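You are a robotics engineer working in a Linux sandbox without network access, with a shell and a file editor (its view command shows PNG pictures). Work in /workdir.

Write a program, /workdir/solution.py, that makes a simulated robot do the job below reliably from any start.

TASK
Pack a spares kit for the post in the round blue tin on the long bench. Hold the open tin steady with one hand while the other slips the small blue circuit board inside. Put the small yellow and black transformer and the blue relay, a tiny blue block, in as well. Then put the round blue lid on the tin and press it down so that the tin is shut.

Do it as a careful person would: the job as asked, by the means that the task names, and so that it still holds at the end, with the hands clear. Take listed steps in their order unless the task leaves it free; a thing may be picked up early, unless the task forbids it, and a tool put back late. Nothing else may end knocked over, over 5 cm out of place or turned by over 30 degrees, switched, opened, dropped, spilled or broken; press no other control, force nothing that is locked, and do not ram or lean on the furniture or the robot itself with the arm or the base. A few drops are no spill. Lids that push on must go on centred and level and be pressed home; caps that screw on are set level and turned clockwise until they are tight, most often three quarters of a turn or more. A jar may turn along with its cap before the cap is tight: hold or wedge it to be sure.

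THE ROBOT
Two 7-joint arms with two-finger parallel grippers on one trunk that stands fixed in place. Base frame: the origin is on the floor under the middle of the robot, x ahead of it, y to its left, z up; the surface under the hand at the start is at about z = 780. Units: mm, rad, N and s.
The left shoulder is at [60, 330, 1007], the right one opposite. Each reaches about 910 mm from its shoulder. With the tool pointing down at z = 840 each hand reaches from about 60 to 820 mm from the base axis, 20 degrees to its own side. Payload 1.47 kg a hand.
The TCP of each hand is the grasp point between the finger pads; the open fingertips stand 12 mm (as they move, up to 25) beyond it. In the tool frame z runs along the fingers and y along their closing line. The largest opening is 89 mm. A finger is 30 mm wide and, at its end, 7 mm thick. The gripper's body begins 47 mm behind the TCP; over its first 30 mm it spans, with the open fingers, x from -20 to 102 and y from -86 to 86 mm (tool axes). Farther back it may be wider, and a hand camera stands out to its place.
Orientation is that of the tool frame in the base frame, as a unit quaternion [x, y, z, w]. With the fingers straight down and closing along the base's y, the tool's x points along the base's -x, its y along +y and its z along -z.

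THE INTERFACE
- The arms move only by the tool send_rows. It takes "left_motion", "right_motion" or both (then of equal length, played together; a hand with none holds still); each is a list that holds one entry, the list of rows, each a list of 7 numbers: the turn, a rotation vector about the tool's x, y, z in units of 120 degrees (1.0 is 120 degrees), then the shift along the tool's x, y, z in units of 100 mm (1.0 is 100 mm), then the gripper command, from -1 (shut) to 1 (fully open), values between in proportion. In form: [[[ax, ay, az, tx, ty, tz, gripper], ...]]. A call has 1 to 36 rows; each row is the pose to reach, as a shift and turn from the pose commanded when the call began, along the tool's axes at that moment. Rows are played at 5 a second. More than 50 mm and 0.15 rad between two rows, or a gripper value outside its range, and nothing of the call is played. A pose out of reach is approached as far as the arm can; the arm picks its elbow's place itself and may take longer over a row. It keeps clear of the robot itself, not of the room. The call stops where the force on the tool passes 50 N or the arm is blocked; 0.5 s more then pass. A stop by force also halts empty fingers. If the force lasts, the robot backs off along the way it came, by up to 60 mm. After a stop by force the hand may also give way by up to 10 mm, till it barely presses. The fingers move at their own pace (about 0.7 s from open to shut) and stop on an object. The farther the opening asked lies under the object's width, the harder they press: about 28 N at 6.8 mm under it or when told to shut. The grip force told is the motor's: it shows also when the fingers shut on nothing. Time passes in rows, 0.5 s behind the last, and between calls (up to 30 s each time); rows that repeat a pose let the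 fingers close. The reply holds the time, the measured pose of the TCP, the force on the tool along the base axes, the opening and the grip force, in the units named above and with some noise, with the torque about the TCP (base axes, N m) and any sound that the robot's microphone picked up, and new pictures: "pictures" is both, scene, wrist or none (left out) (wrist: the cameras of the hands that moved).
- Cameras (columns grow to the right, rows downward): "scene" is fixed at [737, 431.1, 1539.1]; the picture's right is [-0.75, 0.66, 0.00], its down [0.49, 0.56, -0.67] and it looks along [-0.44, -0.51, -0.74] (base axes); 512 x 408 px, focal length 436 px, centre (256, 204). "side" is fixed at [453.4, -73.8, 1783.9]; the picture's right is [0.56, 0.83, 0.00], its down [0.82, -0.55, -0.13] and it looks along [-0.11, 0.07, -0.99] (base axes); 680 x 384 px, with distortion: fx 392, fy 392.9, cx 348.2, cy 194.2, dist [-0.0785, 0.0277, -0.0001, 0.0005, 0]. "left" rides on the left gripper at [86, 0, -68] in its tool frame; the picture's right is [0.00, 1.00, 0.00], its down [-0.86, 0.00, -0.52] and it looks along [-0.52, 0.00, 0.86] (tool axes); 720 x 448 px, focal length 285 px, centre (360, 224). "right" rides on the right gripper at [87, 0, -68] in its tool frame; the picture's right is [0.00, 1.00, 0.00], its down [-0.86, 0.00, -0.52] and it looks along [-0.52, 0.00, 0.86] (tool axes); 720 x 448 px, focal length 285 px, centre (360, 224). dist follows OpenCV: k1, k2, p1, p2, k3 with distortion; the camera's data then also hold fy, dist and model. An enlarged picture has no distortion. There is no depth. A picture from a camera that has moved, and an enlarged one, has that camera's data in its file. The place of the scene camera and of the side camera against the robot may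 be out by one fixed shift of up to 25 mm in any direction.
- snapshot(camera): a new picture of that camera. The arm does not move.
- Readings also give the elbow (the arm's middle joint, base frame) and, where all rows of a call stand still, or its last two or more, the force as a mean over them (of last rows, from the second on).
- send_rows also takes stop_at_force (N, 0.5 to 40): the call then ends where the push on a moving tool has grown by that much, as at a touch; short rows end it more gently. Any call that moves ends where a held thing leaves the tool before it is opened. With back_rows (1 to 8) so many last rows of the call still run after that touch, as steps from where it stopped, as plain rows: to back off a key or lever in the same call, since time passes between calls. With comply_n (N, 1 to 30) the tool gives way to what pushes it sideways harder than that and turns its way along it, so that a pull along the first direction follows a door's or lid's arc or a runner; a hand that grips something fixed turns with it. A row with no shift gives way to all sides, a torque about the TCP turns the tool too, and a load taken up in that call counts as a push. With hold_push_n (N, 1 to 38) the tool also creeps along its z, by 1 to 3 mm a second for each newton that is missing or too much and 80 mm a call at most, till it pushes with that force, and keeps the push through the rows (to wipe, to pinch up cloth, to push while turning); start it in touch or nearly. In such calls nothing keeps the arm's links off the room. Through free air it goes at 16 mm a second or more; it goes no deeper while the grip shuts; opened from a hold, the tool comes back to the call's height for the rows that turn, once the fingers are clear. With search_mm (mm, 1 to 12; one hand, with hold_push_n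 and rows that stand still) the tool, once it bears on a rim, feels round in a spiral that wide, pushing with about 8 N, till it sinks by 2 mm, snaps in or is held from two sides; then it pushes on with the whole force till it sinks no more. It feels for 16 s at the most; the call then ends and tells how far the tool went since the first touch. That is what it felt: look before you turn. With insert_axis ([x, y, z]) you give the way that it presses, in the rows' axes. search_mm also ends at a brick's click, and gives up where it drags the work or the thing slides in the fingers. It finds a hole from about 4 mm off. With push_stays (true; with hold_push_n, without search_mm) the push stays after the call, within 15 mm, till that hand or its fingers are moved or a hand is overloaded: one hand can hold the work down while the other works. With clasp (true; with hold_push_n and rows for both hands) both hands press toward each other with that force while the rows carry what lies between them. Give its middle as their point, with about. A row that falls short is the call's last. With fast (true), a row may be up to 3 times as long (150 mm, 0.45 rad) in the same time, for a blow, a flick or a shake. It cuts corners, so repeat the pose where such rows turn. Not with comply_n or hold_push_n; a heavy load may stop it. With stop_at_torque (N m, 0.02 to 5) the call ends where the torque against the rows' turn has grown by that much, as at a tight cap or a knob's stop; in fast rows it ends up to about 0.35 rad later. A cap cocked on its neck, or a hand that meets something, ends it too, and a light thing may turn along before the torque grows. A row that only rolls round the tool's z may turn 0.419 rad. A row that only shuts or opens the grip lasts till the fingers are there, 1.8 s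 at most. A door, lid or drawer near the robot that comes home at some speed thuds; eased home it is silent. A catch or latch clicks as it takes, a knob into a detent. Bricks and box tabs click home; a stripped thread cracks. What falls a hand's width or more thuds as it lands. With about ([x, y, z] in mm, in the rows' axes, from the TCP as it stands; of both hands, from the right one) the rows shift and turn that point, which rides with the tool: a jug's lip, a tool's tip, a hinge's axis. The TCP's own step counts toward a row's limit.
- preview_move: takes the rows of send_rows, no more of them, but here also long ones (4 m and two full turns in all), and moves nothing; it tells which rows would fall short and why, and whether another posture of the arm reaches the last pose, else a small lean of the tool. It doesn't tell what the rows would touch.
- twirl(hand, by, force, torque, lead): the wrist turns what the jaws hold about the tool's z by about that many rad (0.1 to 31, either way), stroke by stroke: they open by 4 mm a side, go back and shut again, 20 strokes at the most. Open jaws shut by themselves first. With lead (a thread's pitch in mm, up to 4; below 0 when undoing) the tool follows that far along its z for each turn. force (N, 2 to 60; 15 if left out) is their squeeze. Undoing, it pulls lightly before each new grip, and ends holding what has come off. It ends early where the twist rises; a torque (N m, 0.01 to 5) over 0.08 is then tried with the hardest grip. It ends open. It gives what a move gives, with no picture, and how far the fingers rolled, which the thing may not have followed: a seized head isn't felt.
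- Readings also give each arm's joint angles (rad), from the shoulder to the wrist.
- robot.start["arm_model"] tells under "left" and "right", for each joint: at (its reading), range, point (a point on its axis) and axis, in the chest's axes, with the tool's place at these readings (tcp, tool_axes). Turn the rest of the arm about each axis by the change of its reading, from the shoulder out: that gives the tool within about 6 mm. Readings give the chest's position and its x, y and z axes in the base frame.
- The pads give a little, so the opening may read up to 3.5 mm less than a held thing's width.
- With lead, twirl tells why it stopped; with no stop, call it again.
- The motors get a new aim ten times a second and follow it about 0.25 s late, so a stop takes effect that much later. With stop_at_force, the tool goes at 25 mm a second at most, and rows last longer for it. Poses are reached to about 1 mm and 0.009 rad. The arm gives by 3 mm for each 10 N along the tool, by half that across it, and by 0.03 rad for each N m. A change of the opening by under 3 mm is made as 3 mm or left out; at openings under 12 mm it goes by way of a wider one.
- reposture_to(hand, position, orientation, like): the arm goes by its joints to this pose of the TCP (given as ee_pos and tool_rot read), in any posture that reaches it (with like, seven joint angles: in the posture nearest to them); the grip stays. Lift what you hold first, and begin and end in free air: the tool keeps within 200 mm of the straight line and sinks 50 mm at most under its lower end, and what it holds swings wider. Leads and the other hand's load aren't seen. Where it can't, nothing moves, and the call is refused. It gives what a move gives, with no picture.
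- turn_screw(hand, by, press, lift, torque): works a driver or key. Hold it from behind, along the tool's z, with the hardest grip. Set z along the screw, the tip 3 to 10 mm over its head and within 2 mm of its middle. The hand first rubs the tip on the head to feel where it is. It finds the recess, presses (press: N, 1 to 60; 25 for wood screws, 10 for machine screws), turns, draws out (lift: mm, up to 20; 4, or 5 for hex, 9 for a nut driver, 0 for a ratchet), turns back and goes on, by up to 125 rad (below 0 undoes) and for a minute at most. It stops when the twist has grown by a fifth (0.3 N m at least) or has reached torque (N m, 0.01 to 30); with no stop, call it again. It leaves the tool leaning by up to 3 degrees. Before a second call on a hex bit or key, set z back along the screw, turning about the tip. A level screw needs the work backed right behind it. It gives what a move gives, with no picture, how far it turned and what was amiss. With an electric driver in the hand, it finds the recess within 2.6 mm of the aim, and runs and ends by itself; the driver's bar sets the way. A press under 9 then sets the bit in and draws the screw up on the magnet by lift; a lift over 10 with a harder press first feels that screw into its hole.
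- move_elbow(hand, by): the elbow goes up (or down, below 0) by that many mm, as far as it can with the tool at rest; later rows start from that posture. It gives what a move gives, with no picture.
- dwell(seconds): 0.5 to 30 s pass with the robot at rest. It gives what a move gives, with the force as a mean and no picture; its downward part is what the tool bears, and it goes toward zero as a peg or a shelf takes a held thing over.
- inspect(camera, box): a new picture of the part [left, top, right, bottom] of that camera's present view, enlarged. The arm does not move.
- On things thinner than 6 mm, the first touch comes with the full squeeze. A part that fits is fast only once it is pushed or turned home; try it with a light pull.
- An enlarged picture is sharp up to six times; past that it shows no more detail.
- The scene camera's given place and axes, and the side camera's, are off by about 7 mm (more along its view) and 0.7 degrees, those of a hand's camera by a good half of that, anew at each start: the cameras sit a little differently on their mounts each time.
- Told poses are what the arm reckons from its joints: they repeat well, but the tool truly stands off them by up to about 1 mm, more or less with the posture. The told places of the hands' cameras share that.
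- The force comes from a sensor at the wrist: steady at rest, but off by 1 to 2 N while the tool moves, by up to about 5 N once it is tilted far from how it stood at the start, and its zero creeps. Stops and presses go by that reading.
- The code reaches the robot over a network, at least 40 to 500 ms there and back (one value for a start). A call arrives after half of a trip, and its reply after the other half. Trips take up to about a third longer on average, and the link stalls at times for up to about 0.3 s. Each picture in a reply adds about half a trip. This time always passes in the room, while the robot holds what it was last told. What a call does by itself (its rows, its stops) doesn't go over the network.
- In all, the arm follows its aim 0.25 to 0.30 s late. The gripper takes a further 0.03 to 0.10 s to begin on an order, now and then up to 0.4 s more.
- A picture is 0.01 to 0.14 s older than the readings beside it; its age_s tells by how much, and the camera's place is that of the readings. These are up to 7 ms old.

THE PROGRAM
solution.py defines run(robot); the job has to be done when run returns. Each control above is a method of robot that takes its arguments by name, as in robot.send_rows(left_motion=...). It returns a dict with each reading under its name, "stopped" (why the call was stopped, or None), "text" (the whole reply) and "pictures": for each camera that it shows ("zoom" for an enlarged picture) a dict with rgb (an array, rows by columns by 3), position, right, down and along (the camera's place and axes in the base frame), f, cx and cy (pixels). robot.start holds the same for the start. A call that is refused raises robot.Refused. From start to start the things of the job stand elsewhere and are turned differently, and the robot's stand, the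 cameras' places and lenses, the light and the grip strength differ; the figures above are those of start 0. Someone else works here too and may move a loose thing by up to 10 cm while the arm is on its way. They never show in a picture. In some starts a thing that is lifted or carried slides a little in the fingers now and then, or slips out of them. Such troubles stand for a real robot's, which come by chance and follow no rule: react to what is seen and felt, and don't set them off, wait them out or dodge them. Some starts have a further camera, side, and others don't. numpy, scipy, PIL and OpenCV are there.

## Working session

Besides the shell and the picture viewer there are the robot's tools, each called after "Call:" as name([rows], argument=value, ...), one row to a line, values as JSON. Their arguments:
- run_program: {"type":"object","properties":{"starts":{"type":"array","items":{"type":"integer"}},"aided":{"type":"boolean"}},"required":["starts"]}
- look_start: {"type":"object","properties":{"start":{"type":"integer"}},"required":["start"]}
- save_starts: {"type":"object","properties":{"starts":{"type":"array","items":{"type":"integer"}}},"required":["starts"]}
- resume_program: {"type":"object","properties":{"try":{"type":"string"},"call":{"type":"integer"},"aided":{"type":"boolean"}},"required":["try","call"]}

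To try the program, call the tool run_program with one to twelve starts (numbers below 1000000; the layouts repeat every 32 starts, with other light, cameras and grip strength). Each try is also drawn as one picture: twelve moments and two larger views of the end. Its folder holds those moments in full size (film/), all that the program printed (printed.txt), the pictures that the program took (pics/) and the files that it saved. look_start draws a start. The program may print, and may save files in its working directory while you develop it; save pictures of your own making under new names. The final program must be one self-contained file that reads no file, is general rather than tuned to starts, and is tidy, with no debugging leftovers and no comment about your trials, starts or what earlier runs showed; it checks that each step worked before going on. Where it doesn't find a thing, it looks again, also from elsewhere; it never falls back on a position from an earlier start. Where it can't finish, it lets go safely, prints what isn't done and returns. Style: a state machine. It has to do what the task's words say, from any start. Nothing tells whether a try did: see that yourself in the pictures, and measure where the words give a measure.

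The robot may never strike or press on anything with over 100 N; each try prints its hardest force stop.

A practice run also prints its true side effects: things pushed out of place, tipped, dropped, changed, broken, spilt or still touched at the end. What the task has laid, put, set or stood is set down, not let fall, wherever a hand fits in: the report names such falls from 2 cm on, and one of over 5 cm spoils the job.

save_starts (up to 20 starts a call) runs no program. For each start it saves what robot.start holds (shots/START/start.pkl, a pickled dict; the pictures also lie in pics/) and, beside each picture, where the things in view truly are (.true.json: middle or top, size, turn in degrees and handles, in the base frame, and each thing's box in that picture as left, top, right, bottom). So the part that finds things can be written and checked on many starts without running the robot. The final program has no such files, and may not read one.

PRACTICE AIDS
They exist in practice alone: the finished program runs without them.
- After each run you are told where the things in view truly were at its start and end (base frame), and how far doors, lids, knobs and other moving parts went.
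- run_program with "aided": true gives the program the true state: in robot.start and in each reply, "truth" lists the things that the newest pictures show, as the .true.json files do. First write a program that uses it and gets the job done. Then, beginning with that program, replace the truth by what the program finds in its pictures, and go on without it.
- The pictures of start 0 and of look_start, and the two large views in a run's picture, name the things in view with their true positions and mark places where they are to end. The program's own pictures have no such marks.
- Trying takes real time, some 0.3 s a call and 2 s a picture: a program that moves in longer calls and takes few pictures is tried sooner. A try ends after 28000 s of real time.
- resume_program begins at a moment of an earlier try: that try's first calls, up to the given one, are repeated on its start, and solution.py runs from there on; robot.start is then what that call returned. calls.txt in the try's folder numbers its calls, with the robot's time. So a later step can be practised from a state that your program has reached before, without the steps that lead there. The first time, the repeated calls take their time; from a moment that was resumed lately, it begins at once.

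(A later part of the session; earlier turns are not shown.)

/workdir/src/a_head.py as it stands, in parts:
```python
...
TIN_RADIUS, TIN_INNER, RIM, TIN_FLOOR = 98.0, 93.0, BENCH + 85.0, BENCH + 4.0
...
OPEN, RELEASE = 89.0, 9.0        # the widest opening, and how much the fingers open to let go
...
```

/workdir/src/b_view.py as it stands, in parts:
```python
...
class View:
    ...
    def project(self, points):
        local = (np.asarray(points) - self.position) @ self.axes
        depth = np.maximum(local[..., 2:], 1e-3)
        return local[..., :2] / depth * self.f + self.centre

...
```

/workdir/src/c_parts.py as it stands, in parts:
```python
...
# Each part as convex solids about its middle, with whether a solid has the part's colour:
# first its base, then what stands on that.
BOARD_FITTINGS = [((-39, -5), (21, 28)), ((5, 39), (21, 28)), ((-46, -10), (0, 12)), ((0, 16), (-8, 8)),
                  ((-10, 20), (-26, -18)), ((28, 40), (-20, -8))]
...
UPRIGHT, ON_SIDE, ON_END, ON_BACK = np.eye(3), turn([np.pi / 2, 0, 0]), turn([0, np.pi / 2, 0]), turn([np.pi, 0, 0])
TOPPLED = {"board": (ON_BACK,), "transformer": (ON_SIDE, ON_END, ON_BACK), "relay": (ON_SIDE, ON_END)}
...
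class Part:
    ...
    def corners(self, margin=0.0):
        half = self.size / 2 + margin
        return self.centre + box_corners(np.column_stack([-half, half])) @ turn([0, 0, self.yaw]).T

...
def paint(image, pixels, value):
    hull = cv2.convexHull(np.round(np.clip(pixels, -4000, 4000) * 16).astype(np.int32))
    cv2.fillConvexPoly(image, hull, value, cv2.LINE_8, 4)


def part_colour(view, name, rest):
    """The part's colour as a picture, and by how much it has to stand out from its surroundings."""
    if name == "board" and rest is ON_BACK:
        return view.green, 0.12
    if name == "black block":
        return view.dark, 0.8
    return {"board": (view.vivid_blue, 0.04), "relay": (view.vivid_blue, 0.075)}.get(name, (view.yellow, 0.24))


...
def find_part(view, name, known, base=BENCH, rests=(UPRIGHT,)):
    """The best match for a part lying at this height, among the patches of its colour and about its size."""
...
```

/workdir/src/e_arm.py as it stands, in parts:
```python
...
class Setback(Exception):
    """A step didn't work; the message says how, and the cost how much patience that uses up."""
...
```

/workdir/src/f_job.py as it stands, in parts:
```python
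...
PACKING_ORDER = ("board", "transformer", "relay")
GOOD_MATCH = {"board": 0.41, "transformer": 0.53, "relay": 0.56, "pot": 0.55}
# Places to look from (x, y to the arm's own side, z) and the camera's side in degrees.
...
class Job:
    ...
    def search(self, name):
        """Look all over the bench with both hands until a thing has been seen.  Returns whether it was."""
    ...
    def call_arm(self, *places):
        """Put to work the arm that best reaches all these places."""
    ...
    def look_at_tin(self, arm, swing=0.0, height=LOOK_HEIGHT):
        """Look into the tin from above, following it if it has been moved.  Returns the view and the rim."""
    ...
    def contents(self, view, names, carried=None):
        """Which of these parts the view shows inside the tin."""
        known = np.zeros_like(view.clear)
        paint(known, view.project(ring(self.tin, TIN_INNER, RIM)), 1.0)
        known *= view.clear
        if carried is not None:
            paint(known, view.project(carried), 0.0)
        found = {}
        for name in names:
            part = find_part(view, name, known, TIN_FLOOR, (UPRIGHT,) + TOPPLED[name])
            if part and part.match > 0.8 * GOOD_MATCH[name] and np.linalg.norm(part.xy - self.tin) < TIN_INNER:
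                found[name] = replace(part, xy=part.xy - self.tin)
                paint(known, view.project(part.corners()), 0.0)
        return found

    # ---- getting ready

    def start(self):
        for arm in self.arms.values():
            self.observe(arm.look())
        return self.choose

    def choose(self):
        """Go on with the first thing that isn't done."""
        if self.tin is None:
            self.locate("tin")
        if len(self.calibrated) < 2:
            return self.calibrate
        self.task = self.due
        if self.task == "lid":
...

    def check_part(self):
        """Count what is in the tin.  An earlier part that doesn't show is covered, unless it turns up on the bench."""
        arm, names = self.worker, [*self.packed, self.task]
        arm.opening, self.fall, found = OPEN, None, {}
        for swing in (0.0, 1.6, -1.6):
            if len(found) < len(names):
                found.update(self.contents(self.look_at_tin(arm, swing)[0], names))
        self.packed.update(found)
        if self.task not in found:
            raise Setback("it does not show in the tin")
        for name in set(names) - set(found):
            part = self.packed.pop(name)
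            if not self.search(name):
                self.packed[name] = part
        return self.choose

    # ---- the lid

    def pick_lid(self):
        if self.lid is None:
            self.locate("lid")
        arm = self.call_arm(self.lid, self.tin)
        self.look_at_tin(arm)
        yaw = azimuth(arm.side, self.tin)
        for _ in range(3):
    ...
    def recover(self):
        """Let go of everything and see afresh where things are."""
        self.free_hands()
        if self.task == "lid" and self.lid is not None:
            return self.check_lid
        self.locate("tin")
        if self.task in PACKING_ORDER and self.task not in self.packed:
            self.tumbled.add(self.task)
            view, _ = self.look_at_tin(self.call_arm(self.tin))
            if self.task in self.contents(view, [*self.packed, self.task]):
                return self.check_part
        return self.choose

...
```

View /workdir/v/a.png

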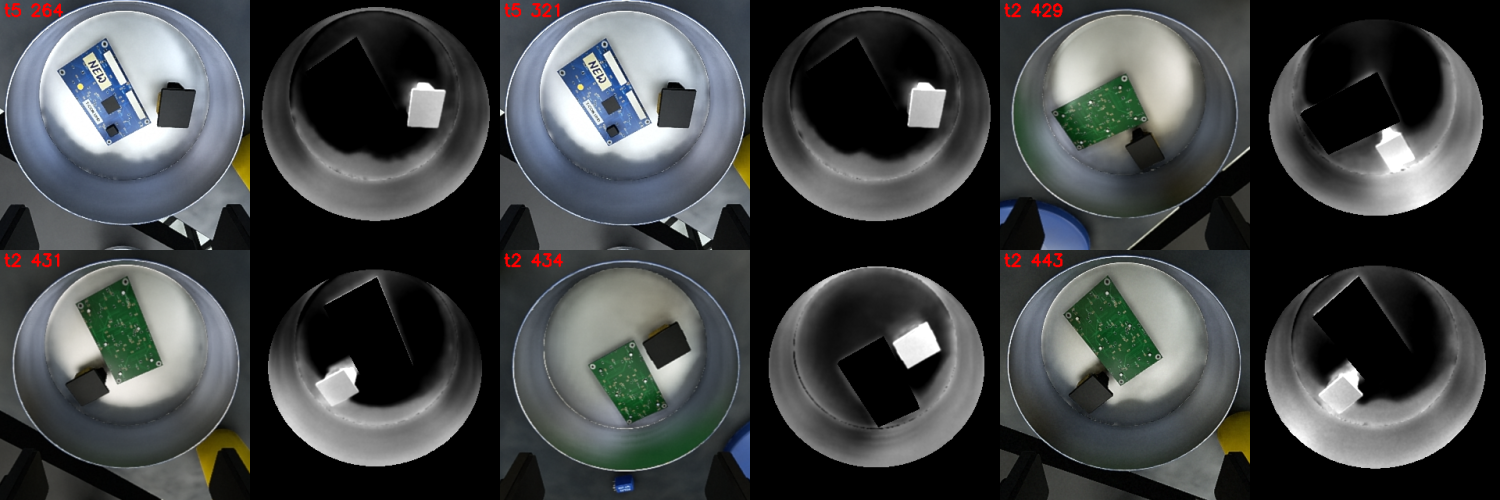

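```bash
cd /workdir && python - <<'E'
def sub(f,a,b,n=1):
    s=open(f).read(); assert s.count(a)==n,(f,a,s.count(a)); open(f,'w').write(s.replace(a,b))
def between(f,a,b,new):
    s=open(f).read(); i=s.index(a); j=s.index(b,i) if b else len(s); open(f,'w').write(s[:i]+new+s[j:])
sub('src/c_parts.py','return view.dark, 0.8','return view.dark, 0.7')
sub('src/c_parts.py','''# first its base, then what stands on that.
''','''# first its base, then what stands on that.  The black block is all that shows of a transformer
# that lies upside down in the tin.
''')
f='src/f_job.py'
sub(f,'"pot": 0.55}','"pot": 0.55, "black block": 0.6}')
between(f,'''        found = {}
        for name in names:''','    # ---- getting ready','''        found = {}
        for name in names:
            fits = [find_part(view, name, known, TIN_FLOOR, (UPRIGHT,) + TOPPLED[name])]
            if name == "transformer":
                fits.append(find_part(view, "black block", known, TIN_FLOOR))
            for part in filter(None, fits):
                if part.match > 0.8 * GOOD_MATCH[part.name] and np.linalg.norm(part.xy - self.tin) < TIN_INNER:
                    found[name] = replace(part, xy=part.xy - self.tin)
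                    paint(known, view.project(part.corners()), 0.0)
                    break
        return found

    def count(self, arm):
        """Look into the tin from up to three sides for the packed parts and the one in work; returns what showed."""
        names, found = [*self.packed, self.task], {}
        arm.opening = OPEN
        for swing in (0.0, 2.1, -2.1):
            if len(found) < len(names):
                found.update(self.contents(self.look_at_tin(arm, swing)[0], names))
        return found

''')
between(f,'    def check_part(','    # ---- the lid','''    def check_part(self):
        """Count what is in the tin.  An earlier part that doesn't show is covered, unless it turns up on the bench."""
        self.fall, found = None, self.count(self.worker)
        self.packed.update(found)
        if self.task not in found:
            raise Setback("it does not show in the tin")
        for name in [name for name in self.packed if name not in found]:
            part = self.packed.pop(name)
            if not self.search(name):
                self.packed[name] = part
        return self.choose

''')
sub(f,'''            view, _ = self.look_at_tin(self.call_arm(self.tin))
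            if self.task in self.contents(view, [*self.packed, self.task]):
''','''            if self.task not in self.loose and self.task in self.count(self.call_arm(self.tin)):
''')
E
python dev/lg.py 027 0 "keeps showing" 62 0 0 | grep -vE "find_lid|relay|find_part transformer|^ [0-9]+ [0-9.]+ [lr] " | cut -c1-150; python dev/lg.py 027 0 "did not close" 14 0 0 | cut -c1-150
```

```text
----- 0
== pick_part board
163 310.1 r n2 p[347.2 -99.6 998.9] a[38.6 -0.2 -0.2] F[-0.1 0.3 -0.2] g88.8 
164 313.1 r n11 p[ 259.9 -480. 1100. ] a[-0.2 -0.3 -0.1] F[ 0.2 0.1 -0.1] g88.8 
165 316.5 l n14 p[545.9 -85.4 921.9] a[30.7 11.9 -0. ] F[0.2 0.1 1.3] g88.8 
166 316.5 snaps l n0 p[545.9 -85.4 921.9] a[30.7 11.9 -0. ] F[0.2 0.1 1.3] g88.8 
 find_part board [556. -51.4] yaw46 m0.63 s1.00 
 plan_grasp left [541.3 -66.4 800.8] [45.5 0. 0. ] op80.0 w60.0 sc8.2 room15.1 awkTrue
167 318.4 l n4 p[540.7 -66.5 920.2] a[45.5 0. 0.1] F[0.2 0.3 0.1] g88.8 
168 319.6 move_ l n0 p[540.7 -66.4 920.4] a[45.5 0. 0.1] F[0.1 0.1 0.2] g88.8 (ELBOW, array([0.5, 0.6, 0.3]), [231.9, 221, 1224.1]) 
169 319.6 snaps l n0 p[540.7 -66.4 920.4] a[45.5 0. 0.1] F[0.1 0.1 0.2] g88.8 
 find_tin [349. -98.] s0.39
 find_part pot [ 405.5 -326.6] yaw15 m0.39 s0.39 
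 find_part board [559.4 -60.9] yaw34 m0.67 s1.00 
 plan_grasp left [536.1 -76.3 800.8] [33.5 0. 0. ] op80.0 w60.0 sc7.6 room16.1 awkTrue
170 321.2 l n2 p[536.1 -76.2 920.1] a[33.2 -0. -0.1] F[0. 0.2 0.6] g79.9 
171 325.8 l n20 f4.0 p[535.9 -76.9 822. ] a[33.2 -0. 0. ] F[0. 0.3 0.4] g79.9 
172 327.3 l n4 f4.0 p[536.6 -76.8 803.2] a[33.2 -0. 0. ] F[0. 0.3 0.5] g79.9 
173 329.9 l n13 f3.0 p[536.7 -77.1 795.7] a[33.2 -0. 0. ] F[0.1 0.2 1.3] g79.9 TOUCH10
174 331.1 l n3 p[536.5 -77.1 800.1] a[33.4 -0. -0.1] F[0.3 0.3 0. ] g79.9 
175 331.1 snaps l n0 p[536.5 -77.1 800.1] a[33.4 -0. -0.1] F[0.3 0.3 0. ] g79.9 
 find_part board [562.3 -36.7] yaw122 m0.51 s0.97 
176 333.7 l n6 p[535.8 -76.9 920.1] a[33.2 -0. -0.1] F[0.1 0.1 0.2] g79.9 
177 334.5 l n1 p[535.4 -76.4 920.1] a[33.9 -0. -0.1] F[-0.2 0.1 0.2] g88.8 
178 334.5 snaps l n0 p[535.4 -76.4 920.1] a[33.9 -0. -0.1] F[-0.2 0.1 0.2] g88.8 
 find_part pot [ 433. -298.3] yaw25 m0.23 s0.19 
 find_part board [554.4 -55.3] yaw46 m0.62 s1.00 
 plan_grasp left [544.6 -65.3 800.8] [45.5 0. 0. ] op80.0 w60.0 sc8.7 room11.7 awkTrue
179 336.1 l n2 p[544.8 -65.2 919.7] a[45.5 -0. -0.1] F[-0.1 0.1 0.2] g88.8 
180 336.1 snaps l n0 p[544.8 -65.2 919.7] a[45.5 -0. -0.1] F[-0.1 0.1 0.2] g88.8 
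 find_tin [348.6 -98.1] s0.38
 find_part pot [ 407.3 -321.9] yaw27 m0.37 s0.39 
 find_part board [560.1 -60.6] yaw34 m0.66 s1.00 
 plan_grasp left [536.7 -76.1 800.8] [33.5 0. 0. ] op80.0 w60.0 sc7.6 room15.5 awkTrue
181 337.7 l n2 p[536.7 -76.2 919.8] a[33.6 -0. -0.1] F[0. 0.4 0. ] g79.9 
182 342.4 l n20 f4.0 p[536.1 -75.9 822.3] a[33.7 -0. -0.1] F[-0.1 0.3 0.4] g79.9 
183 343.8 l n4 f4.0 p[536.7 -75.7 803.7] a[33.8 -0. -0.1] F[0.1 0.2 0.5] g79.9 
184 346.6 l n13 f3.0 p[537. -76. 795.5] a[33.8 -0. 0. ] F[-0.2 0.1 1. ] g79.9 TOUCH11
185 347.8 l n3 p[536.9 -75.5 800.1] a[33.7 -0. -0.1] F[0. 0. 0.2] g79.9 
186 347.8 snaps l n0 p[536.9 -75.5 800.1] a[33.7 -0. -0.1] F[0. 0. 0.2] g79.9 
 find_part board [563.4 -36.6] yaw120 m0.50 s0.98 
187 350.2 l n6 p[536.6 -76.5 919.9] a[33.7 -0. -0.1] F[-0.1 -0.1 -0.2] g79.9 
188 351.6 l n1 p[536.8 -76. 920.2] a[33.2 -0. -0.1] F[0.1 0.2 0.1] g88.8 
189 351.6 snaps l n0 p[536.8 -76. 920.2] a[33.2 -0. -0.1] F[0.1 0.2 0.1] g88.8 
 find_part pot [ 431.2 -300.8] yaw40 m0.22 s0.16 
 find_part board [554.5 -55.2] yaw46 m0.61 s1.00 
 plan_grasp left [544.7 -65.2 800.8] [45.5 0. 0. ] op80.0 w60.0 sc8.6 room11.6 awkTrue
!! SETBACK it keeps showing somewhere else
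----- 0
 find_part board [650.5 20.7] yaw146 m0.70 s1.00 
 find_part transformer [543. 3.2] yaw38 m0.79 s1.00 
 plan_grasp left [650.5 20.7 800.8] [326.5 0. 0. ] op80.0 w60.0 sc15.9 room41.5 awkFalse
 41 69.5 l n1 p[649.8 20.8 919.4] a[-33.6 0.1 -0.1] F[-0.1 0. 0.3] g79.9 
 42 74.2 l n20 f4.0 p[649.9 20.7 822.3] a[-33.6 0.1 -0.1] F[-0.1 0.4 0.2] g79.9 
 43 75.6 l n4 f4.0 p[650. 20.5 803.3] a[-33.6 0.1 -0.1] F[ 0. -0.1 0.2] g79.9 
 44 78.2 l n13 f3.0 p[649.8 20.6 795.5] a[-33.6 -0. 0. ] F[-0.2 0. 1.2] g79.9 TOUCH10
 45 79.4 l n3 p[649.7 20.4 800.5] a[-33.6 0.1 -0.1] F[-0.1 0.1 0.1] g79.9 
 46 79.4 snaps l n0 p[649.7 20.4 800.5] a[-33.6 0.1 -0.1] F[-0.1 0.1 0.1] g79.9 
 T [(timing , [621, 98, 786], 146, 0), (biscuit, [355, -101, 822], 87, 0), (transfo, [542, 3, 795], -137, 0), (relay, [531, -249, 790], -113, 0), (lid
 find_part board [621.3 98.5] yaw146 m0.38 s0.50 
 find_part relay [607.4 95.1] yaw154 m0.38 s0.81 
 47 81.5 l n3 p[651.1 21. 802.9] a[-33.5 0.3 -0. ] F[0.6 1.1 3.4] g49.1 
 48 83.1 l n3 p[649.7 20.8 800.6] a[-33.5 -0.3 0.2] F[0.1 0.3 0. ] g79.9 
!! SETBACK the fingers did not close on it
```

```bash
cd /workdir && ls && cat mk.sh && wc -l src/*.py && cat src/a_head.py src/b_view.py
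```

```text
__pycache__
dev
ex.sh
mk.sh
mont.py
pics
runs
shots
solution.py
src
start0
tab.py
v
#!/bin/bash
cd /workdir
if [ "$1" = final ]; then cat src/*.py > solution.py; else cat src/*.py dev/hook.py ${1:+dev/$1} > solution.py; fi
python -m py_compile solution.py && wc -l solution.py; python -m pyflakes solution.py 2>/dev/null
  107 src/a_head.py
  297 src/b_view.py
  142 src/c_parts.py
  238 src/d_plan.py
  171 src/e_arm.py
  631 src/f_job.py
 1586 total
"""Pack a spares kit into the round blue tin and shut it.

A state machine drives the job: survey the bench, calibrate both hand cameras on
the tin's rim, then for each part look, pick and set down (the board with the
other hand holding the tin's wall), check the contents, hook the lid on and
press it home.  Units are mm, rad and N, in the robot's base frame.
"""
import re
from dataclasses import dataclass, replace
from functools import cache, cached_property
from itertools import product, takewhile

import cv2
import numpy as np
from scipy.ndimage import gaussian_filter1d, map_coordinates
from scipy.optimize import least_squares
from scipy.signal import fftconvolve
from scipy.spatial.transform import Rotation

# ---------------------------------------------------------------- dimensions

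BENCH = 780.0
WORK_AREA = np.array([[220.0, -430.0], [800.0, 370.0]])     # the free stretch of bench, up to the wall and equipment
TIN_RADIUS, TIN_INNER, RIM, TIN_FLOOR = 98.0, 93.0, BENCH + 85.0, BENCH + 4.0
RIM_LINE = 97.5                 # radius of the bright line on top of the wall
WALL_RADIUS = (TIN_RADIUS + TIN_INNER) / 2
LID_RADIUS, LID_EDGE, LID_TOP, KNOB_TOP = 101.0, 13.0, 19.0, 34.0
KNOB_WIDTH = 22.0
LID_SEAT = RIM - 14.5           # height of the skirt's lower edge on the shut tin
PART_SIZE = {"board": (100.0, 60.0, 12.0), "transformer": (42.0, 34.0, 30.0),
             "relay": (28.0, 16.0, 20.0), "pot": (76.0, 76.0, 100.0), "black block": (42.0, 34.0, 30.0)}

SHOULDER = {"left": np.array([60.0, 330.0, 1007.0]), "right": np.array([60.0, -330.0, 1007.0])}
SIDE = {"left": 1.0, "right": -1.0}
OTHER = {"left": "right", "right": "left"}
OPEN, RELEASE = 89.0, 9.0        # the widest opening, and how much the fingers open to let go
UP = np.array([0.0, 0.0, 1.0])


# ------------------------------------------------------------------ geometry

def wrap(angle):
    return (angle + np.pi) % (2 * np.pi) - np.pi


def heading(angle):
    return np.array([np.cos(angle), np.sin(angle)])


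def bearing(way):
    return float(np.arctan2(way[1], way[0]))


def at(xy, z):
    return np.array([xy[0], xy[1], z], float)


def turn(rotvec):
    return Rotation.from_rotvec(rotvec).as_matrix()


def tilt_onto(axis):
    """The least turn that takes the vertical onto this axis."""
    return Rotation.align_vectors([axis], [UP])[0].as_matrix()


def slope(axis):
    return float(np.arccos(np.clip(axis[2], -1.0, 1.0)))


def tool_axes(yaw, pitch=0.0, roll=0.0):
    """Tool frame that points down with its camera side toward `yaw`; pitch lifts the camera."""
    return Rotation.from_euler("ZYX", [yaw, -pitch, roll]).as_matrix() @ np.diag([1.0, -1.0, -1.0])


def tool_angles(axes):
    yaw, pitch, roll = Rotation.from_matrix(axes @ np.diag([1.0, -1.0, -1.0])).as_euler("ZYX")
    return np.array([yaw, -pitch, roll])


def azimuth(side, point):
    """Direction from a shoulder to a point; the wrist's roll is centred on it."""
    return bearing(point[:2] - SHOULDER[side][:2])


def tip_length(gap):
    """How far the fingertips stand beyond the TCP at this opening."""
    return float(np.sqrt(55.0 ** 2 - (gap / 2 - 9.0) ** 2) - 30.0)


def hand_boxes(gap):
    """The hand as boxes (x, y, z ranges) in the tool frame: fingers and links, then the rest."""
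    half, tip = gap / 2, tip_length(gap)
    fingers = [((-15, 15), (half, half + 7), (tip - 8, tip)),
               ((-16, 16), (half, half + 13), (tip - 45, tip - 8)),
               ((-13, 13), (half, half + 32), (tip - 90, tip - 45)),
               ((-5, 5), (half, 58 + gap / 3), (tip - 95, tip - 60))]
    fingers += [(x, (-y[1], -y[0]), z) for x, y, z in fingers]
    body = [((-21, 21), (-46, 46), (-62, -46)), ((-27, 27), (-52, 52), (-90, -62)),
            ((-38, 38), (-54, 54), (-200, -90)), ((-57, -30), (-16, 16), (-126, -78)),
            ((76, 108), (-18, 18), (-102, -63)), ((38, 80), (-8, 8), (-130, -88))]
    return fingers, body


def box_corners(box):
    return np.array([[x, y, z] for x in box[0] for y in box[1] for z in box[2]], float)


# -------------------------------------------------------------------- vision

class View:
    """One picture of a hand camera, with that camera's mount correction applied."""

    def __init__(self, picture, mount, tool_position, tool_rotation, gap):
        self.rgb = np.asarray(picture["rgb"], np.float32)
        self.f, self.centre = float(picture["f"]), np.array([picture["cx"], picture["cy"]]) - 0.5
        if picture.get("dist") is not None:
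            lens = np.array([[self.f, 0, self.centre[0]], [0, picture.get("fy", self.f), self.centre[1]], [0, 0, 1]])
            plain = np.array([[self.f, 0, self.centre[0]], [0, self.f, self.centre[1]], [0, 0, 1]])
            self.rgb = cv2.undistort(self.rgb, lens, np.asarray(picture["dist"], float), None, plain)
        self.told_position = np.asarray(picture["position"], float)
        self.told_axes = np.column_stack([picture["right"], picture["down"], picture["along"]])
        self.tool_position, self.tool_rotation = tool_position, tool_rotation
        self.correct(mount)
        self.clear = self._clear_of_fingers(gap, 7.0 if not np.any(mount) else 2.5)
        self.blue, self.vivid_blue, self.yellow, self.green, self.light = self._colours()

    @cached_property
    def dark(self):
        """How much darker than the picture's bright parts each pixel's strongest colour is."""
        level = cv2.GaussianBlur(self.rgb, (0, 0), 0.7).max(-1) + 10
        return np.log(np.percentile(level, 95) / level).astype(np.float32)

    def correct(self, mount):
        self.position = self.told_position + self.told_axes @ mount[:3]
        self.axes = self.told_axes @ turn(mount[3:])

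    def project(self, points):
        local = (np.asarray(points) - self.position) @ self.axes
        depth = np.maximum(local[..., 2:], 1e-3)
        return local[..., :2] / depth * self.f + self.centre

    def rays(self, pixels):
        flat = (np.asarray(pixels, float) - self.centre) / self.f
        return np.concatenate([flat, np.ones(flat.shape[:-1] + (1,))], -1) @ self.axes.T

    def on_plane(self, pixels, z):
        """Where the rays through these pixels meet a level plane, as x and y."""
        rays = self.rays(pixels)
        return self.position[:2] + rays[..., :2] * (z - self.position[2]) / np.minimum(rays[..., 2:], -1e-3)

    def sample(self, image, pixels):
        return map_coordinates(image, [pixels[..., 1], pixels[..., 0]], order=1, cval=0.0)

    def sees(self, points):
        return self.sample(self.clear, self.project(points)) > 0.99

    def plan(self, images, z, corner, shape, step):
        """The images as seen from straight above on a level plane; rows run along x."""
        x, y = np.meshgrid(corner[0] + step * np.arange(shape[0]), corner[1] + step * np.arange(shape[1]),
                           indexing="ij")
        pixels = np.clip(self.project(np.stack([x, y, np.full_like(x, z)], -1)), -10, 2000).astype(np.float32)
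        return [cv2.remap(image, pixels[..., 0], pixels[..., 1], cv2.INTER_LINEAR) for image in images]

    def _clear_of_fingers(self, gap, margin):
        clear = np.ones(self.rgb.shape[:2], np.float32)
        for box in hand_boxes(gap)[0] + [((-27, 27), (-52, 52), (-60, -46))]:
            corners = box_corners([(low - margin, high + margin) for low, high in box])
            pixels = np.clip(self.project(corners @ self.tool_rotation.T + self.tool_position), -3000, 3000)
            cv2.fillConvexPoly(clear, cv2.convexHull(pixels.astype(np.int32)), 0.0)
        clear[[0, 1, -2, -1], :] = 0.0
        clear[:, [0, 1, -2, -1]] = 0.0
        return clear

    def _colours(self):
        """Blue (also with shadows played down), yellow, green and brightness, against the bench's grey."""
        smooth = cv2.GaussianBlur(self.rgb, (0, 0), 0.7)
        pixels = smooth[::4, ::4][self.clear[::4, ::4] > 0]
        greys = pixels[(np.ptp(pixels, axis=1) < 0.42 * pixels.max(1)) & (pixels.max(1) > 25) & (pixels.max(1) < 240)]
        cast = np.median(greys / greys.mean(1, keepdims=True), 0) if len(greys) > 200 else np.ones(3)
        red, green, blue = np.moveaxis(smooth / np.clip(cast, 0.85, 1.15).astype(np.float32), -1, 0)
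        return ((blue - red) / (blue + red + 25), (blue - red) / (blue + red + 250),
                (np.minimum(red, green) - blue) / (green + blue + 40),
                (green - np.maximum(red, blue)) / (green + 40), self.rgb.mean(-1))


@dataclass
class Rim:
    xy: np.ndarray
    support: float              # the share of the whole outline that was seen and fits
    pixels: np.ndarray


SEARCH_CORNER, SEARCH_SHAPE, SEARCH_STEP = (30.0, -660.0), (300, 440), 3.0


def disc(radius, step):
    span = np.arange(-int(radius / step) - 2, int(radius / step) + 3) * step
    return np.meshgrid(span, span, indexing="ij")


def round_kernel(radius):
    return cv2.getStructuringElement(cv2.MORPH_ELLIPSE, (2 * radius + 1,) * 2)


def best_cell(score):
    cell = np.unravel_index(np.argmax(score), score.shape)
    return np.array(SEARCH_CORNER) + SEARCH_STEP * np.array(cell), float(score[cell])


def outline_peaks(view, outline, reach, response):
    """For each point of a closed outline in the picture, the strongest response across it."""
    tangent = np.roll(outline, -1, 0) - np.roll(outline, 1, 0)
    tangent /= np.linalg.norm(tangent, axis=1, keepdims=True) + 1e-9
    normal = tangent[:, ::-1] * [1, -1]
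    normal *= np.sign(np.median(np.sum(normal * (outline - np.median(outline, 0)), 1)))
    offsets = np.arange(-reach - 4, reach + 4.01, 0.25)
    lines = outline[:, None] + offsets[None, :, None] * normal[:, None]
    strength = response([lines + shift * tangent[:, None] for shift in (-1.5, -0.5, 0.5, 1.5)])[:, 16:-16]
    peak = np.argmax(strength, 1)
    index = np.arange(len(outline))
    found = lines[index, peak + 16]
    usable = (peak > 0) & (peak < strength.shape[1] - 1) & (view.sample(view.clear, found) > 0.99)
    return found, strength[index, peak] * usable


def ring(xy, radius, z, count=180):
    angles = np.linspace(0, 2 * np.pi, count, endpoint=False)
    return np.column_stack([xy[0] + radius * np.cos(angles), xy[1] + radius * np.sin(angles), np.full(count, z)])


def consensus_circle(points, radius, slack, tolerance):
    """The circle of about this radius that most of the points lie on."""
    trios = points[np.random.default_rng(0).integers(len(points), size=(300, 3))]
    matrix = np.concatenate([2 * trios, np.ones((len(trios), 3, 1))], -1)
    keep = np.abs(np.linalg.det(matrix)) > 1000
    solved = np.linalg.solve(matrix[keep], np.sum(trios[keep] ** 2, -1)[..., None])[..., 0]
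    radii = np.sqrt(np.maximum(solved[:, 2] + np.sum(solved[:, :2] ** 2, 1), 0))
    misses = np.abs(np.linalg.norm(points - solved[:, None, :2], axis=-1) - radii[:, None])
    votes = np.sum(misses < tolerance, 1) * (np.abs(radii - radius) < slack)
    if not len(votes) or votes.max() < 20:
        return None
    best = np.argmax(votes)
    return np.array([*solved[best, :2], radii[best]])


def trace_rim(view, guess):
    """Fit the thin bright line on top of the tin's wall, starting from a rough centre."""
    def ridge(lines):
        level = gaussian_filter1d(np.mean([view.sample(view.light, line) for line in lines], 0), 1.5, axis=1)
        inner, outer = np.roll(level, 10, 1), np.roll(level, -10, 1)
        return np.where(level > np.maximum(inner, outer), level - (inner + outer) / 2, 0.0)

    scale = (view.position[2] - RIM) / view.f
    circle = np.array([*guess, RIM_LINE])
    for reach in (round(9 / scale), 2.5):
        pixels, strength = outline_peaks(view, view.project(ring(circle, circle[2], RIM)), reach, ridge)
        pixels = pixels[strength > 10]
        if len(pixels) < 30:
            return None
        points = view.on_plane(pixels, RIM)
        circle = consensus_circle(points, RIM_LINE, 9.0, 1.2 * scale)
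        if circle is None:
            return None
        fit = least_squares(lambda c: np.linalg.norm(points - c[:2], axis=1) - c[2], circle,
                            loss="cauchy", f_scale=0.5 * scale)
        circle, good = fit.x, np.abs(fit.fun) < 1.2 * scale
    return Rim(circle[:2], good.sum() / 180, pixels[good])


def find_tin(view):
    """The open tin: a ring of the rim's size at the rim's height whose inside is not blue."""
    smooth = cv2.GaussianBlur(view.light, (0, 0), 0.8)
    ridges = np.clip((smooth - cv2.medianBlur(smooth, 5)) / 6, 0, 1) * view.clear
    light, ridges, blue, clear = view.plan([smooth, cv2.dilate(ridges, np.ones((2, 2))), view.blue, view.clear],
                                           RIM, SEARCH_CORNER, SEARCH_SHAPE, SEARCH_STEP)
    gradient = cv2.Sobel(light, cv2.CV_32F, 0, 1) + 1j * cv2.Sobel(light, cv2.CV_32F, 1, 0)
    edges = gradient ** 2 / (np.abs(gradient) ** 2 + 40 ** 2) * cv2.erode(clear, np.ones((3, 3)))
    x, y = disc(RIM_LINE + 6, SEARCH_STEP)
    band = np.exp(-0.5 * ((np.hypot(x, y) - RIM_LINE) / 2.5) ** 2)
    band /= band.sum()
    inside = np.hypot(x, y) < RIM_LINE - 8
    score = (fftconvolve(edges, band * np.exp(-2j * np.arctan2(y, x)), "same").real + fftconvolve(ridges, band, "same")
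             - fftconvolve((blue > 0.25) * 1.0, inside / inside.sum(), "same"))
    rim = trace_rim(view, best_cell(score)[0])
    return rim if rim and rim.support > 0.3 else None


def find_held_tin(view, guess):
    """The tin's middle as the hand that pinches its wall sees it: the pinch may swing the tin round itself."""
    pinch = view.tool_position[:2]
    inward, facing = bearing(guess - pinch), bearing(view.position[:2] - guess)
    middles = pinch + WALL_RADIUS * heading(inward + np.radians(np.arange(-12, 12.1, 0.25))).T
    spokes = heading(facing + np.radians(np.linspace(-15, 25, 40))).T

    def blue(radius):
        points = middles[:, None] + radius * spokes
        return view.sample(view.blue, view.project(np.dstack([points, np.full(points.shape[:2], RIM)]))).mean(1)

    step = blue(RIM_LINE + 1.0) - blue(RIM_LINE - 1.0)
    return middles[np.argmax(step)] if step.max() > 0.05 else None


def blue_edge(view):
    def response(lines):
        level = np.mean([view.sample(view.blue, line) for line in lines], 0)
        return -gaussian_filter1d(level, 3.0, axis=1, order=1) * 4
    return response


def lid_miss(view, pixels, centre, axis):
    """How far outside the lid's skirt the rays through these pixels pass."""
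    rays, start = view.rays(pixels), view.position - centre
    rise, height = rays @ axis, start @ axis
    across, offset = rays - rise[:, None] * axis, start - height * axis
    nearest = -(across @ offset) / np.maximum(np.sum(across ** 2, 1), 1e-9)
    nearest = np.clip(nearest, (LID_EDGE - height) / rise, -height / rise)
    return np.linalg.norm(offset + nearest[:, None] * across, axis=1) - LID_RADIUS


def lid_outline(view, centre, axis):
    """The lid's silhouette in the picture: the skirt's lower edge near by, its shoulder elsewhere."""
    spokes = ring((0, 0), 1.0, 0.0) @ tilt_onto(axis).T
    facing = spokes @ (view.position - centre) > LID_RADIUS
    return view.project(centre + LID_RADIUS * spokes + np.where(facing, 0.0, LID_EDGE)[:, None] * axis)


def fit_lid_pose(views, edges, centre, axis, softness, free=True):
    """Fit the lid to edge pixels of each view; unless it is `free`, it keeps its height and tilt.

    Returns the middle of the skirt's lower edge, the lid's axis and the miss of each pixel.
    """
    def unpack(p):
        return (centre + p[:3], turn(at(p[3:], 0) / LID_RADIUS) @ axis) if free else (centre + at(p, 0), axis)

    def misses(p):
        return np.concatenate([lid_miss(view, pixels, *unpack(p)) for view, pixels in zip(views, edges)] + [0.02 * p])

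    fit = least_squares(misses, np.zeros(5 if free else 2), loss="cauchy", f_scale=softness)
    return *unpack(fit.x), np.abs(fit.fun[:-len(fit.x)])


def trace_lid(views, centre, axis=UP, free=True):
    """Draw the lid's outline onto the blue edges near it.  Returns its pose and the share of the outline that fits."""
    scale = (views[0].position[2] - centre[2] - LID_EDGE) / views[0].f
    for reach, softness in ((round(14 / scale), 3.0), (round(5 / scale), 1.0), (3.0, 0.6)):
        peaks = [outline_peaks(view, lid_outline(view, centre, axis), reach, blue_edge(view)) for view in views]
        edges = [pixels[strength > 0.02] for pixels, strength in peaks]
        if min(map(len, edges)) < 30:
            return centre, axis, 0.0
        centre, axis, misses = fit_lid_pose(views, edges, centre, axis, softness * max(scale, 0.6), free)
    return centre, axis, np.sum(misses < 2.0 * max(scale, 0.6)) / (180 * len(views))


def blue_disc(view, z):
    """The middle of the best blue disc of the lid's size at this height with little blue round it, and its score."""
    blue, clear = view.plan([np.clip((view.blue - 0.06) / 0.1, 0, 1), view.clear], z,
                            SEARCH_CORNER, SEARCH_SHAPE, SEARCH_STEP)
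    x, y = disc(LID_RADIUS + 25, SEARCH_STEP)
    inside, around = np.hypot(x, y) < LID_RADIUS, np.abs(np.hypot(x, y) - LID_RADIUS - 14) < 10
    return best_cell(fftconvolve((2 * blue - 1) * clear, inside / inside.sum(), "same")
                     - fftconvolve(blue * clear, around / around.sum(), "same"))


def find_lid(view):
    """The middle of the lid where it lies flat on the bench."""
    xy, fill = blue_disc(view, BENCH + LID_EDGE / 2)
    if fill < 0.4:
        return None
    centre, _, support = trace_lid([view], at(xy, BENCH), free=False)
    return centre[:2] if support > 0.35 else None


def find_tilted_lid(views):
    """The lid's pose and support however it lies, perhaps on the tin or leaning against it."""
    near, _ = max((blue_disc(view, RIM - 25) for view in views), key=lambda found: found[1])
    edges = []
    for view in views:
        mask = cv2.morphologyEx(((view.blue > 0.12) * view.clear).astype(np.uint8), cv2.MORPH_OPEN, round_kernel(3))
        patches = cv2.findContours(mask, cv2.RETR_EXTERNAL, cv2.CHAIN_APPROX_NONE)[0]
        pixels = np.concatenate([np.zeros((0, 2))] + [patch[::5, 0] for patch in patches if len(patch) > 200])
        edges.append(pixels[view.sample(cv2.erode(view.clear, round_kernel(3)), pixels) > 0.99])
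    guesses = [(at(near, height), UP) for height in (BENCH, RIM)]
    guesses += [(at(near, BENCH + 55), turn(at(heading(way), 0) / 2) @ UP) for way in np.arange(6) * np.pi / 3]
    fits = [trace_lid(views, *fit_lid_pose(views, edges, *guess, 6.0)[:2]) for guess in guesses]
    return max(fits, key=lambda fit: fit[2])


def solve_mount(views, rims):
    """The camera's shift and turn on its mount that make all these views of the rim agree."""
    spread = np.array([6.0, 6.0, 6.0, 0.01, 0.01, 0.01])

    def misses(p):
        out = [0.3 * p[:6]]
        for view, rim in zip(views, rims):
            view.correct(p[:6] * spread)
            radial = np.linalg.norm(view.on_plane(rim.pixels, RIM) - p[6:], axis=1) - RIM_LINE
            out.append(radial * 0.15)
        return np.concatenate(out)

    fit = least_squares(misses, [0] * 6 + list(np.mean([rim.xy for rim in rims], 0)))
    mount = fit.x[:6] * spread
    return mount, fit.x[6:], float(np.sqrt(np.mean(misses(fit.x)[6:] ** 2)) / 0.15)
```

```bash
cd /workdir && cat src/c_parts.py
```

```text
def solid(x, y, z, bevel=0.0):
    """Corner points of a box with these ranges, its edges cut back by the bevel."""
    corners = box_corners((x, y, z))
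    inward = np.sign(corners.mean(0) - corners) * bevel
    return np.concatenate([corners + inward * (1 - axis) for axis in np.eye(3)]) if bevel else corners


def drum(xy, radius, low, high):
    return np.concatenate([ring(xy, radius, low, 48), ring(xy, radius, high, 48)])


# Each part as convex solids about its middle, with whether a solid has the part's colour:
# first its base, then what stands on that.  The black block is all that shows of a transformer
# that lies upside down in the tin.
BOARD_FITTINGS = [((-39, -5), (21, 28)), ((5, 39), (21, 28)), ((-46, -10), (0, 12)), ((0, 16), (-8, 8)),
                  ((-10, 20), (-26, -18)), ((28, 40), (-20, -8))]
PART_MODEL = {
    "board": [(solid((-50, 50), (-30, 30), (-2, -1)), True)]
             + [(solid(x, y, (-1, 1)), False) for x, y in BOARD_FITTINGS],
    "transformer": [(solid((-21, 21), (-17, 17), (-15, -12)), False),
                    (solid((-16, 16), (-16.5, -2), (-9, 12), 3.5), True),
                    (solid((-21, 21), (-5.5, 5.5), (-12, 15)), False),
                    (solid((-16, 16), (2, 16.5), (-9, 12), 3.5), True)],
    "relay": [(solid((-14, 14), (-8, 8), (-10, 10)), True)],
    "pot": [(drum((0, 0), 37, -50, 50), True)],
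    "black block": [(solid((-21, 21), (-17, 17), (12, 15)), True), (solid((-21, 21), (-5.5, 5.5), (-15, 12)), True)]}
UPRIGHT, ON_SIDE, ON_END, ON_BACK = np.eye(3), turn([np.pi / 2, 0, 0]), turn([0, np.pi / 2, 0]), turn([np.pi, 0, 0])
TOPPLED = {"board": (ON_BACK,), "transformer": (ON_SIDE, ON_END, ON_BACK), "relay": (ON_SIDE, ON_END)}
TOPPLED_ODDS = 0.95             # a toppled pose has to fit clearly better than the upright one


@dataclass
class Part:
    name: str
    xy: np.ndarray
    yaw: float
    base: float                 # height of what it lies on
    rest: np.ndarray            # which of its sides it lies on
    match: float = 0.0          # how well its outline fits the picture, up to 1
    seen: float = 0.0           # the share of it that was in plain view

    @property
    def size(self):
        return np.abs(self.rest @ PART_SIZE[self.name])

    @property
    def centre(self):
        return at(self.xy, self.base + self.size[2] / 2)

    def corners(self, margin=0.0):
        half = self.size / 2 + margin
        return self.centre + box_corners(np.column_stack([-half, half])) @ turn([0, 0, self.yaw]).T

    def solids_from(self, eye):
        """Its solids in the base frame, the hindmost first."""
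        axes = turn([0, 0, self.yaw]) @ self.rest
        eye = (eye - self.centre) @ axes
        base, *others = PART_MODEL[self.name]
        others.sort(key=lambda other: -abs(other[0][:, 1].mean() - eye[1]))
        solids = [base, *others] if eye[2] > base[0][:, 2].max() else [*others, base]
        return [(self.centre + corners @ axes.T, coloured) for corners, coloured in solids]


def paint(image, pixels, value):
    hull = cv2.convexHull(np.round(np.clip(pixels, -4000, 4000) * 16).astype(np.int32))
    cv2.fillConvexPoly(image, hull, value, cv2.LINE_8, 4)


def part_colour(view, name, rest):
    """The part's colour as a picture, and by how much it has to stand out from its surroundings."""
    if name == "board" and rest is ON_BACK:
        return view.green, 0.12
    if name == "black block":
        return view.dark, 0.7
    return {"board": (view.vivid_blue, 0.04), "relay": (view.vivid_blue, 0.075)}.get(name, (view.yellow, 0.24))


def fit_part(view, known, part):
    """Slide and turn a part's outline over its colour near where `part` lies; `known` marks the pixels that count."""
    colour, contrast = part_colour(view, part.name, part.rest)
    reach, z = np.hypot(*part.size[:2]) / 2, part.centre[2]
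    step = max(0.7, reach / 45)
    rim, slack = round(4 / step), round(0.5 * reach / step)
    half = round((reach + part.size[2] * 0.7) / step) + rim
    cells, border = 2 * half + 1, slack + 6
    patch, plain = view.plan([colour, known], z, part.xy - step * (half + border), (cells + 2 * border,) * 2, step)
    plain = (plain > 0.99).astype(np.float32)
    if plain.sum() < 100:
        return part
    patch = cv2.morphologyEx(patch, cv2.MORPH_CLOSE, round_kernel(round(2.2 / step)))
    evidence = np.clip((patch - np.median(patch[plain > 0]) - contrast) * 2.5 / contrast, -1, 1) * plain

    def best_shift(trial, slack):
        inside = np.zeros((2 * cells, 2 * cells), np.uint8)
        for corners, coloured in trial.solids_from(view.position):
            flat = view.on_plane(view.project(corners), z) - trial.xy
            paint(inside, (2 * (flat / step + half) + 0.5)[:, ::-1], 255 * coloured)
        inside = cv2.resize(inside, (cells, cells), interpolation=cv2.INTER_AREA).astype(np.float32) / 255
        around = cv2.dilate(inside, round_kernel(rim)) - inside
        inside, around = inside / max(inside.sum(), 1), around / max(around.sum(), 1)
        first = np.round((trial.xy - part.xy) / step).astype(int) + border - slack
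        window = tuple(slice(start, start + cells + 2 * slack) for start in first)
        scores = cv2.matchTemplate(evidence[window], (inside - around) / 2, cv2.TM_CCORR)
        row, column = np.unravel_index(np.argmax(scores), scores.shape)
        return replace(trial, xy=trial.xy + step * (np.array([row, column]) - slack), match=float(scores[row, column]),
                       seen=float(np.sum(inside * plain[window][row:row + cells, column:column + cells])))

    best, two_fold = part, part.name != "board" and part.rest is UPRIGHT
    for turns, shift in ((np.arange(0, 180 if two_fold else 360, 12), slack),
                         (np.arange(-8, 9, 4), 4), (np.arange(-3, 4, 1.5), 2)):
        best = max((best_shift(replace(best, yaw=best.yaw + angle), shift) for angle in np.radians(turns)),
                   key=lambda trial: trial.match)
    return best


def colour_patches(view, mask, z, bridge):
    """Middles and areas of a mask's patches on a level plane, with gaps of `bridge` closed."""
    step = SEARCH_STEP / 2
    plan = view.plan([mask.astype(np.float32)], z, SEARCH_CORNER, [2 * cells for cells in SEARCH_SHAPE], step)[0]
    plan = cv2.morphologyEx((plan > 0.5).astype(np.uint8), cv2.MORPH_CLOSE, round_kernel(round(bridge / 2 / step)))
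    _, _, stats, middles = cv2.connectedComponentsWithStats(plan)
    return np.array(SEARCH_CORNER) + step * middles[1:, ::-1], stats[1:, cv2.CC_STAT_AREA] * step ** 2


def find_part(view, name, known, base=BENCH, rests=(UPRIGHT,)):
    """The best match for a part lying at this height, among the patches of its colour and about its size."""
    length, width, height = PART_SIZE[name]
    fits = []
    for rest in rests:
        colour, contrast = part_colour(view, name, rest)
        middles, areas = colour_patches(view, (colour > max(contrast, 0.075)) & (known > 0), base + height / 2,
                                        {"board": 8, "transformer": 16}.get(name, 3))
        misfit = np.abs(np.log(areas / (length * width)))
        if name != "pot":
            misfit[np.any((middles < WORK_AREA[0]) | (middles > WORK_AREA[1]), axis=1)] = np.inf
        for index in np.argsort(misfit)[:5]:
            if misfit[index] < 1.6:
                part = fit_part(view, known, Part(name, middles[index], 0.0, base, rest))
                fits.append(part if rest is UPRIGHT else replace(part, match=TOPPLED_ODDS * part.match))
    return max(fits, key=lambda part: part.match, default=None)
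```

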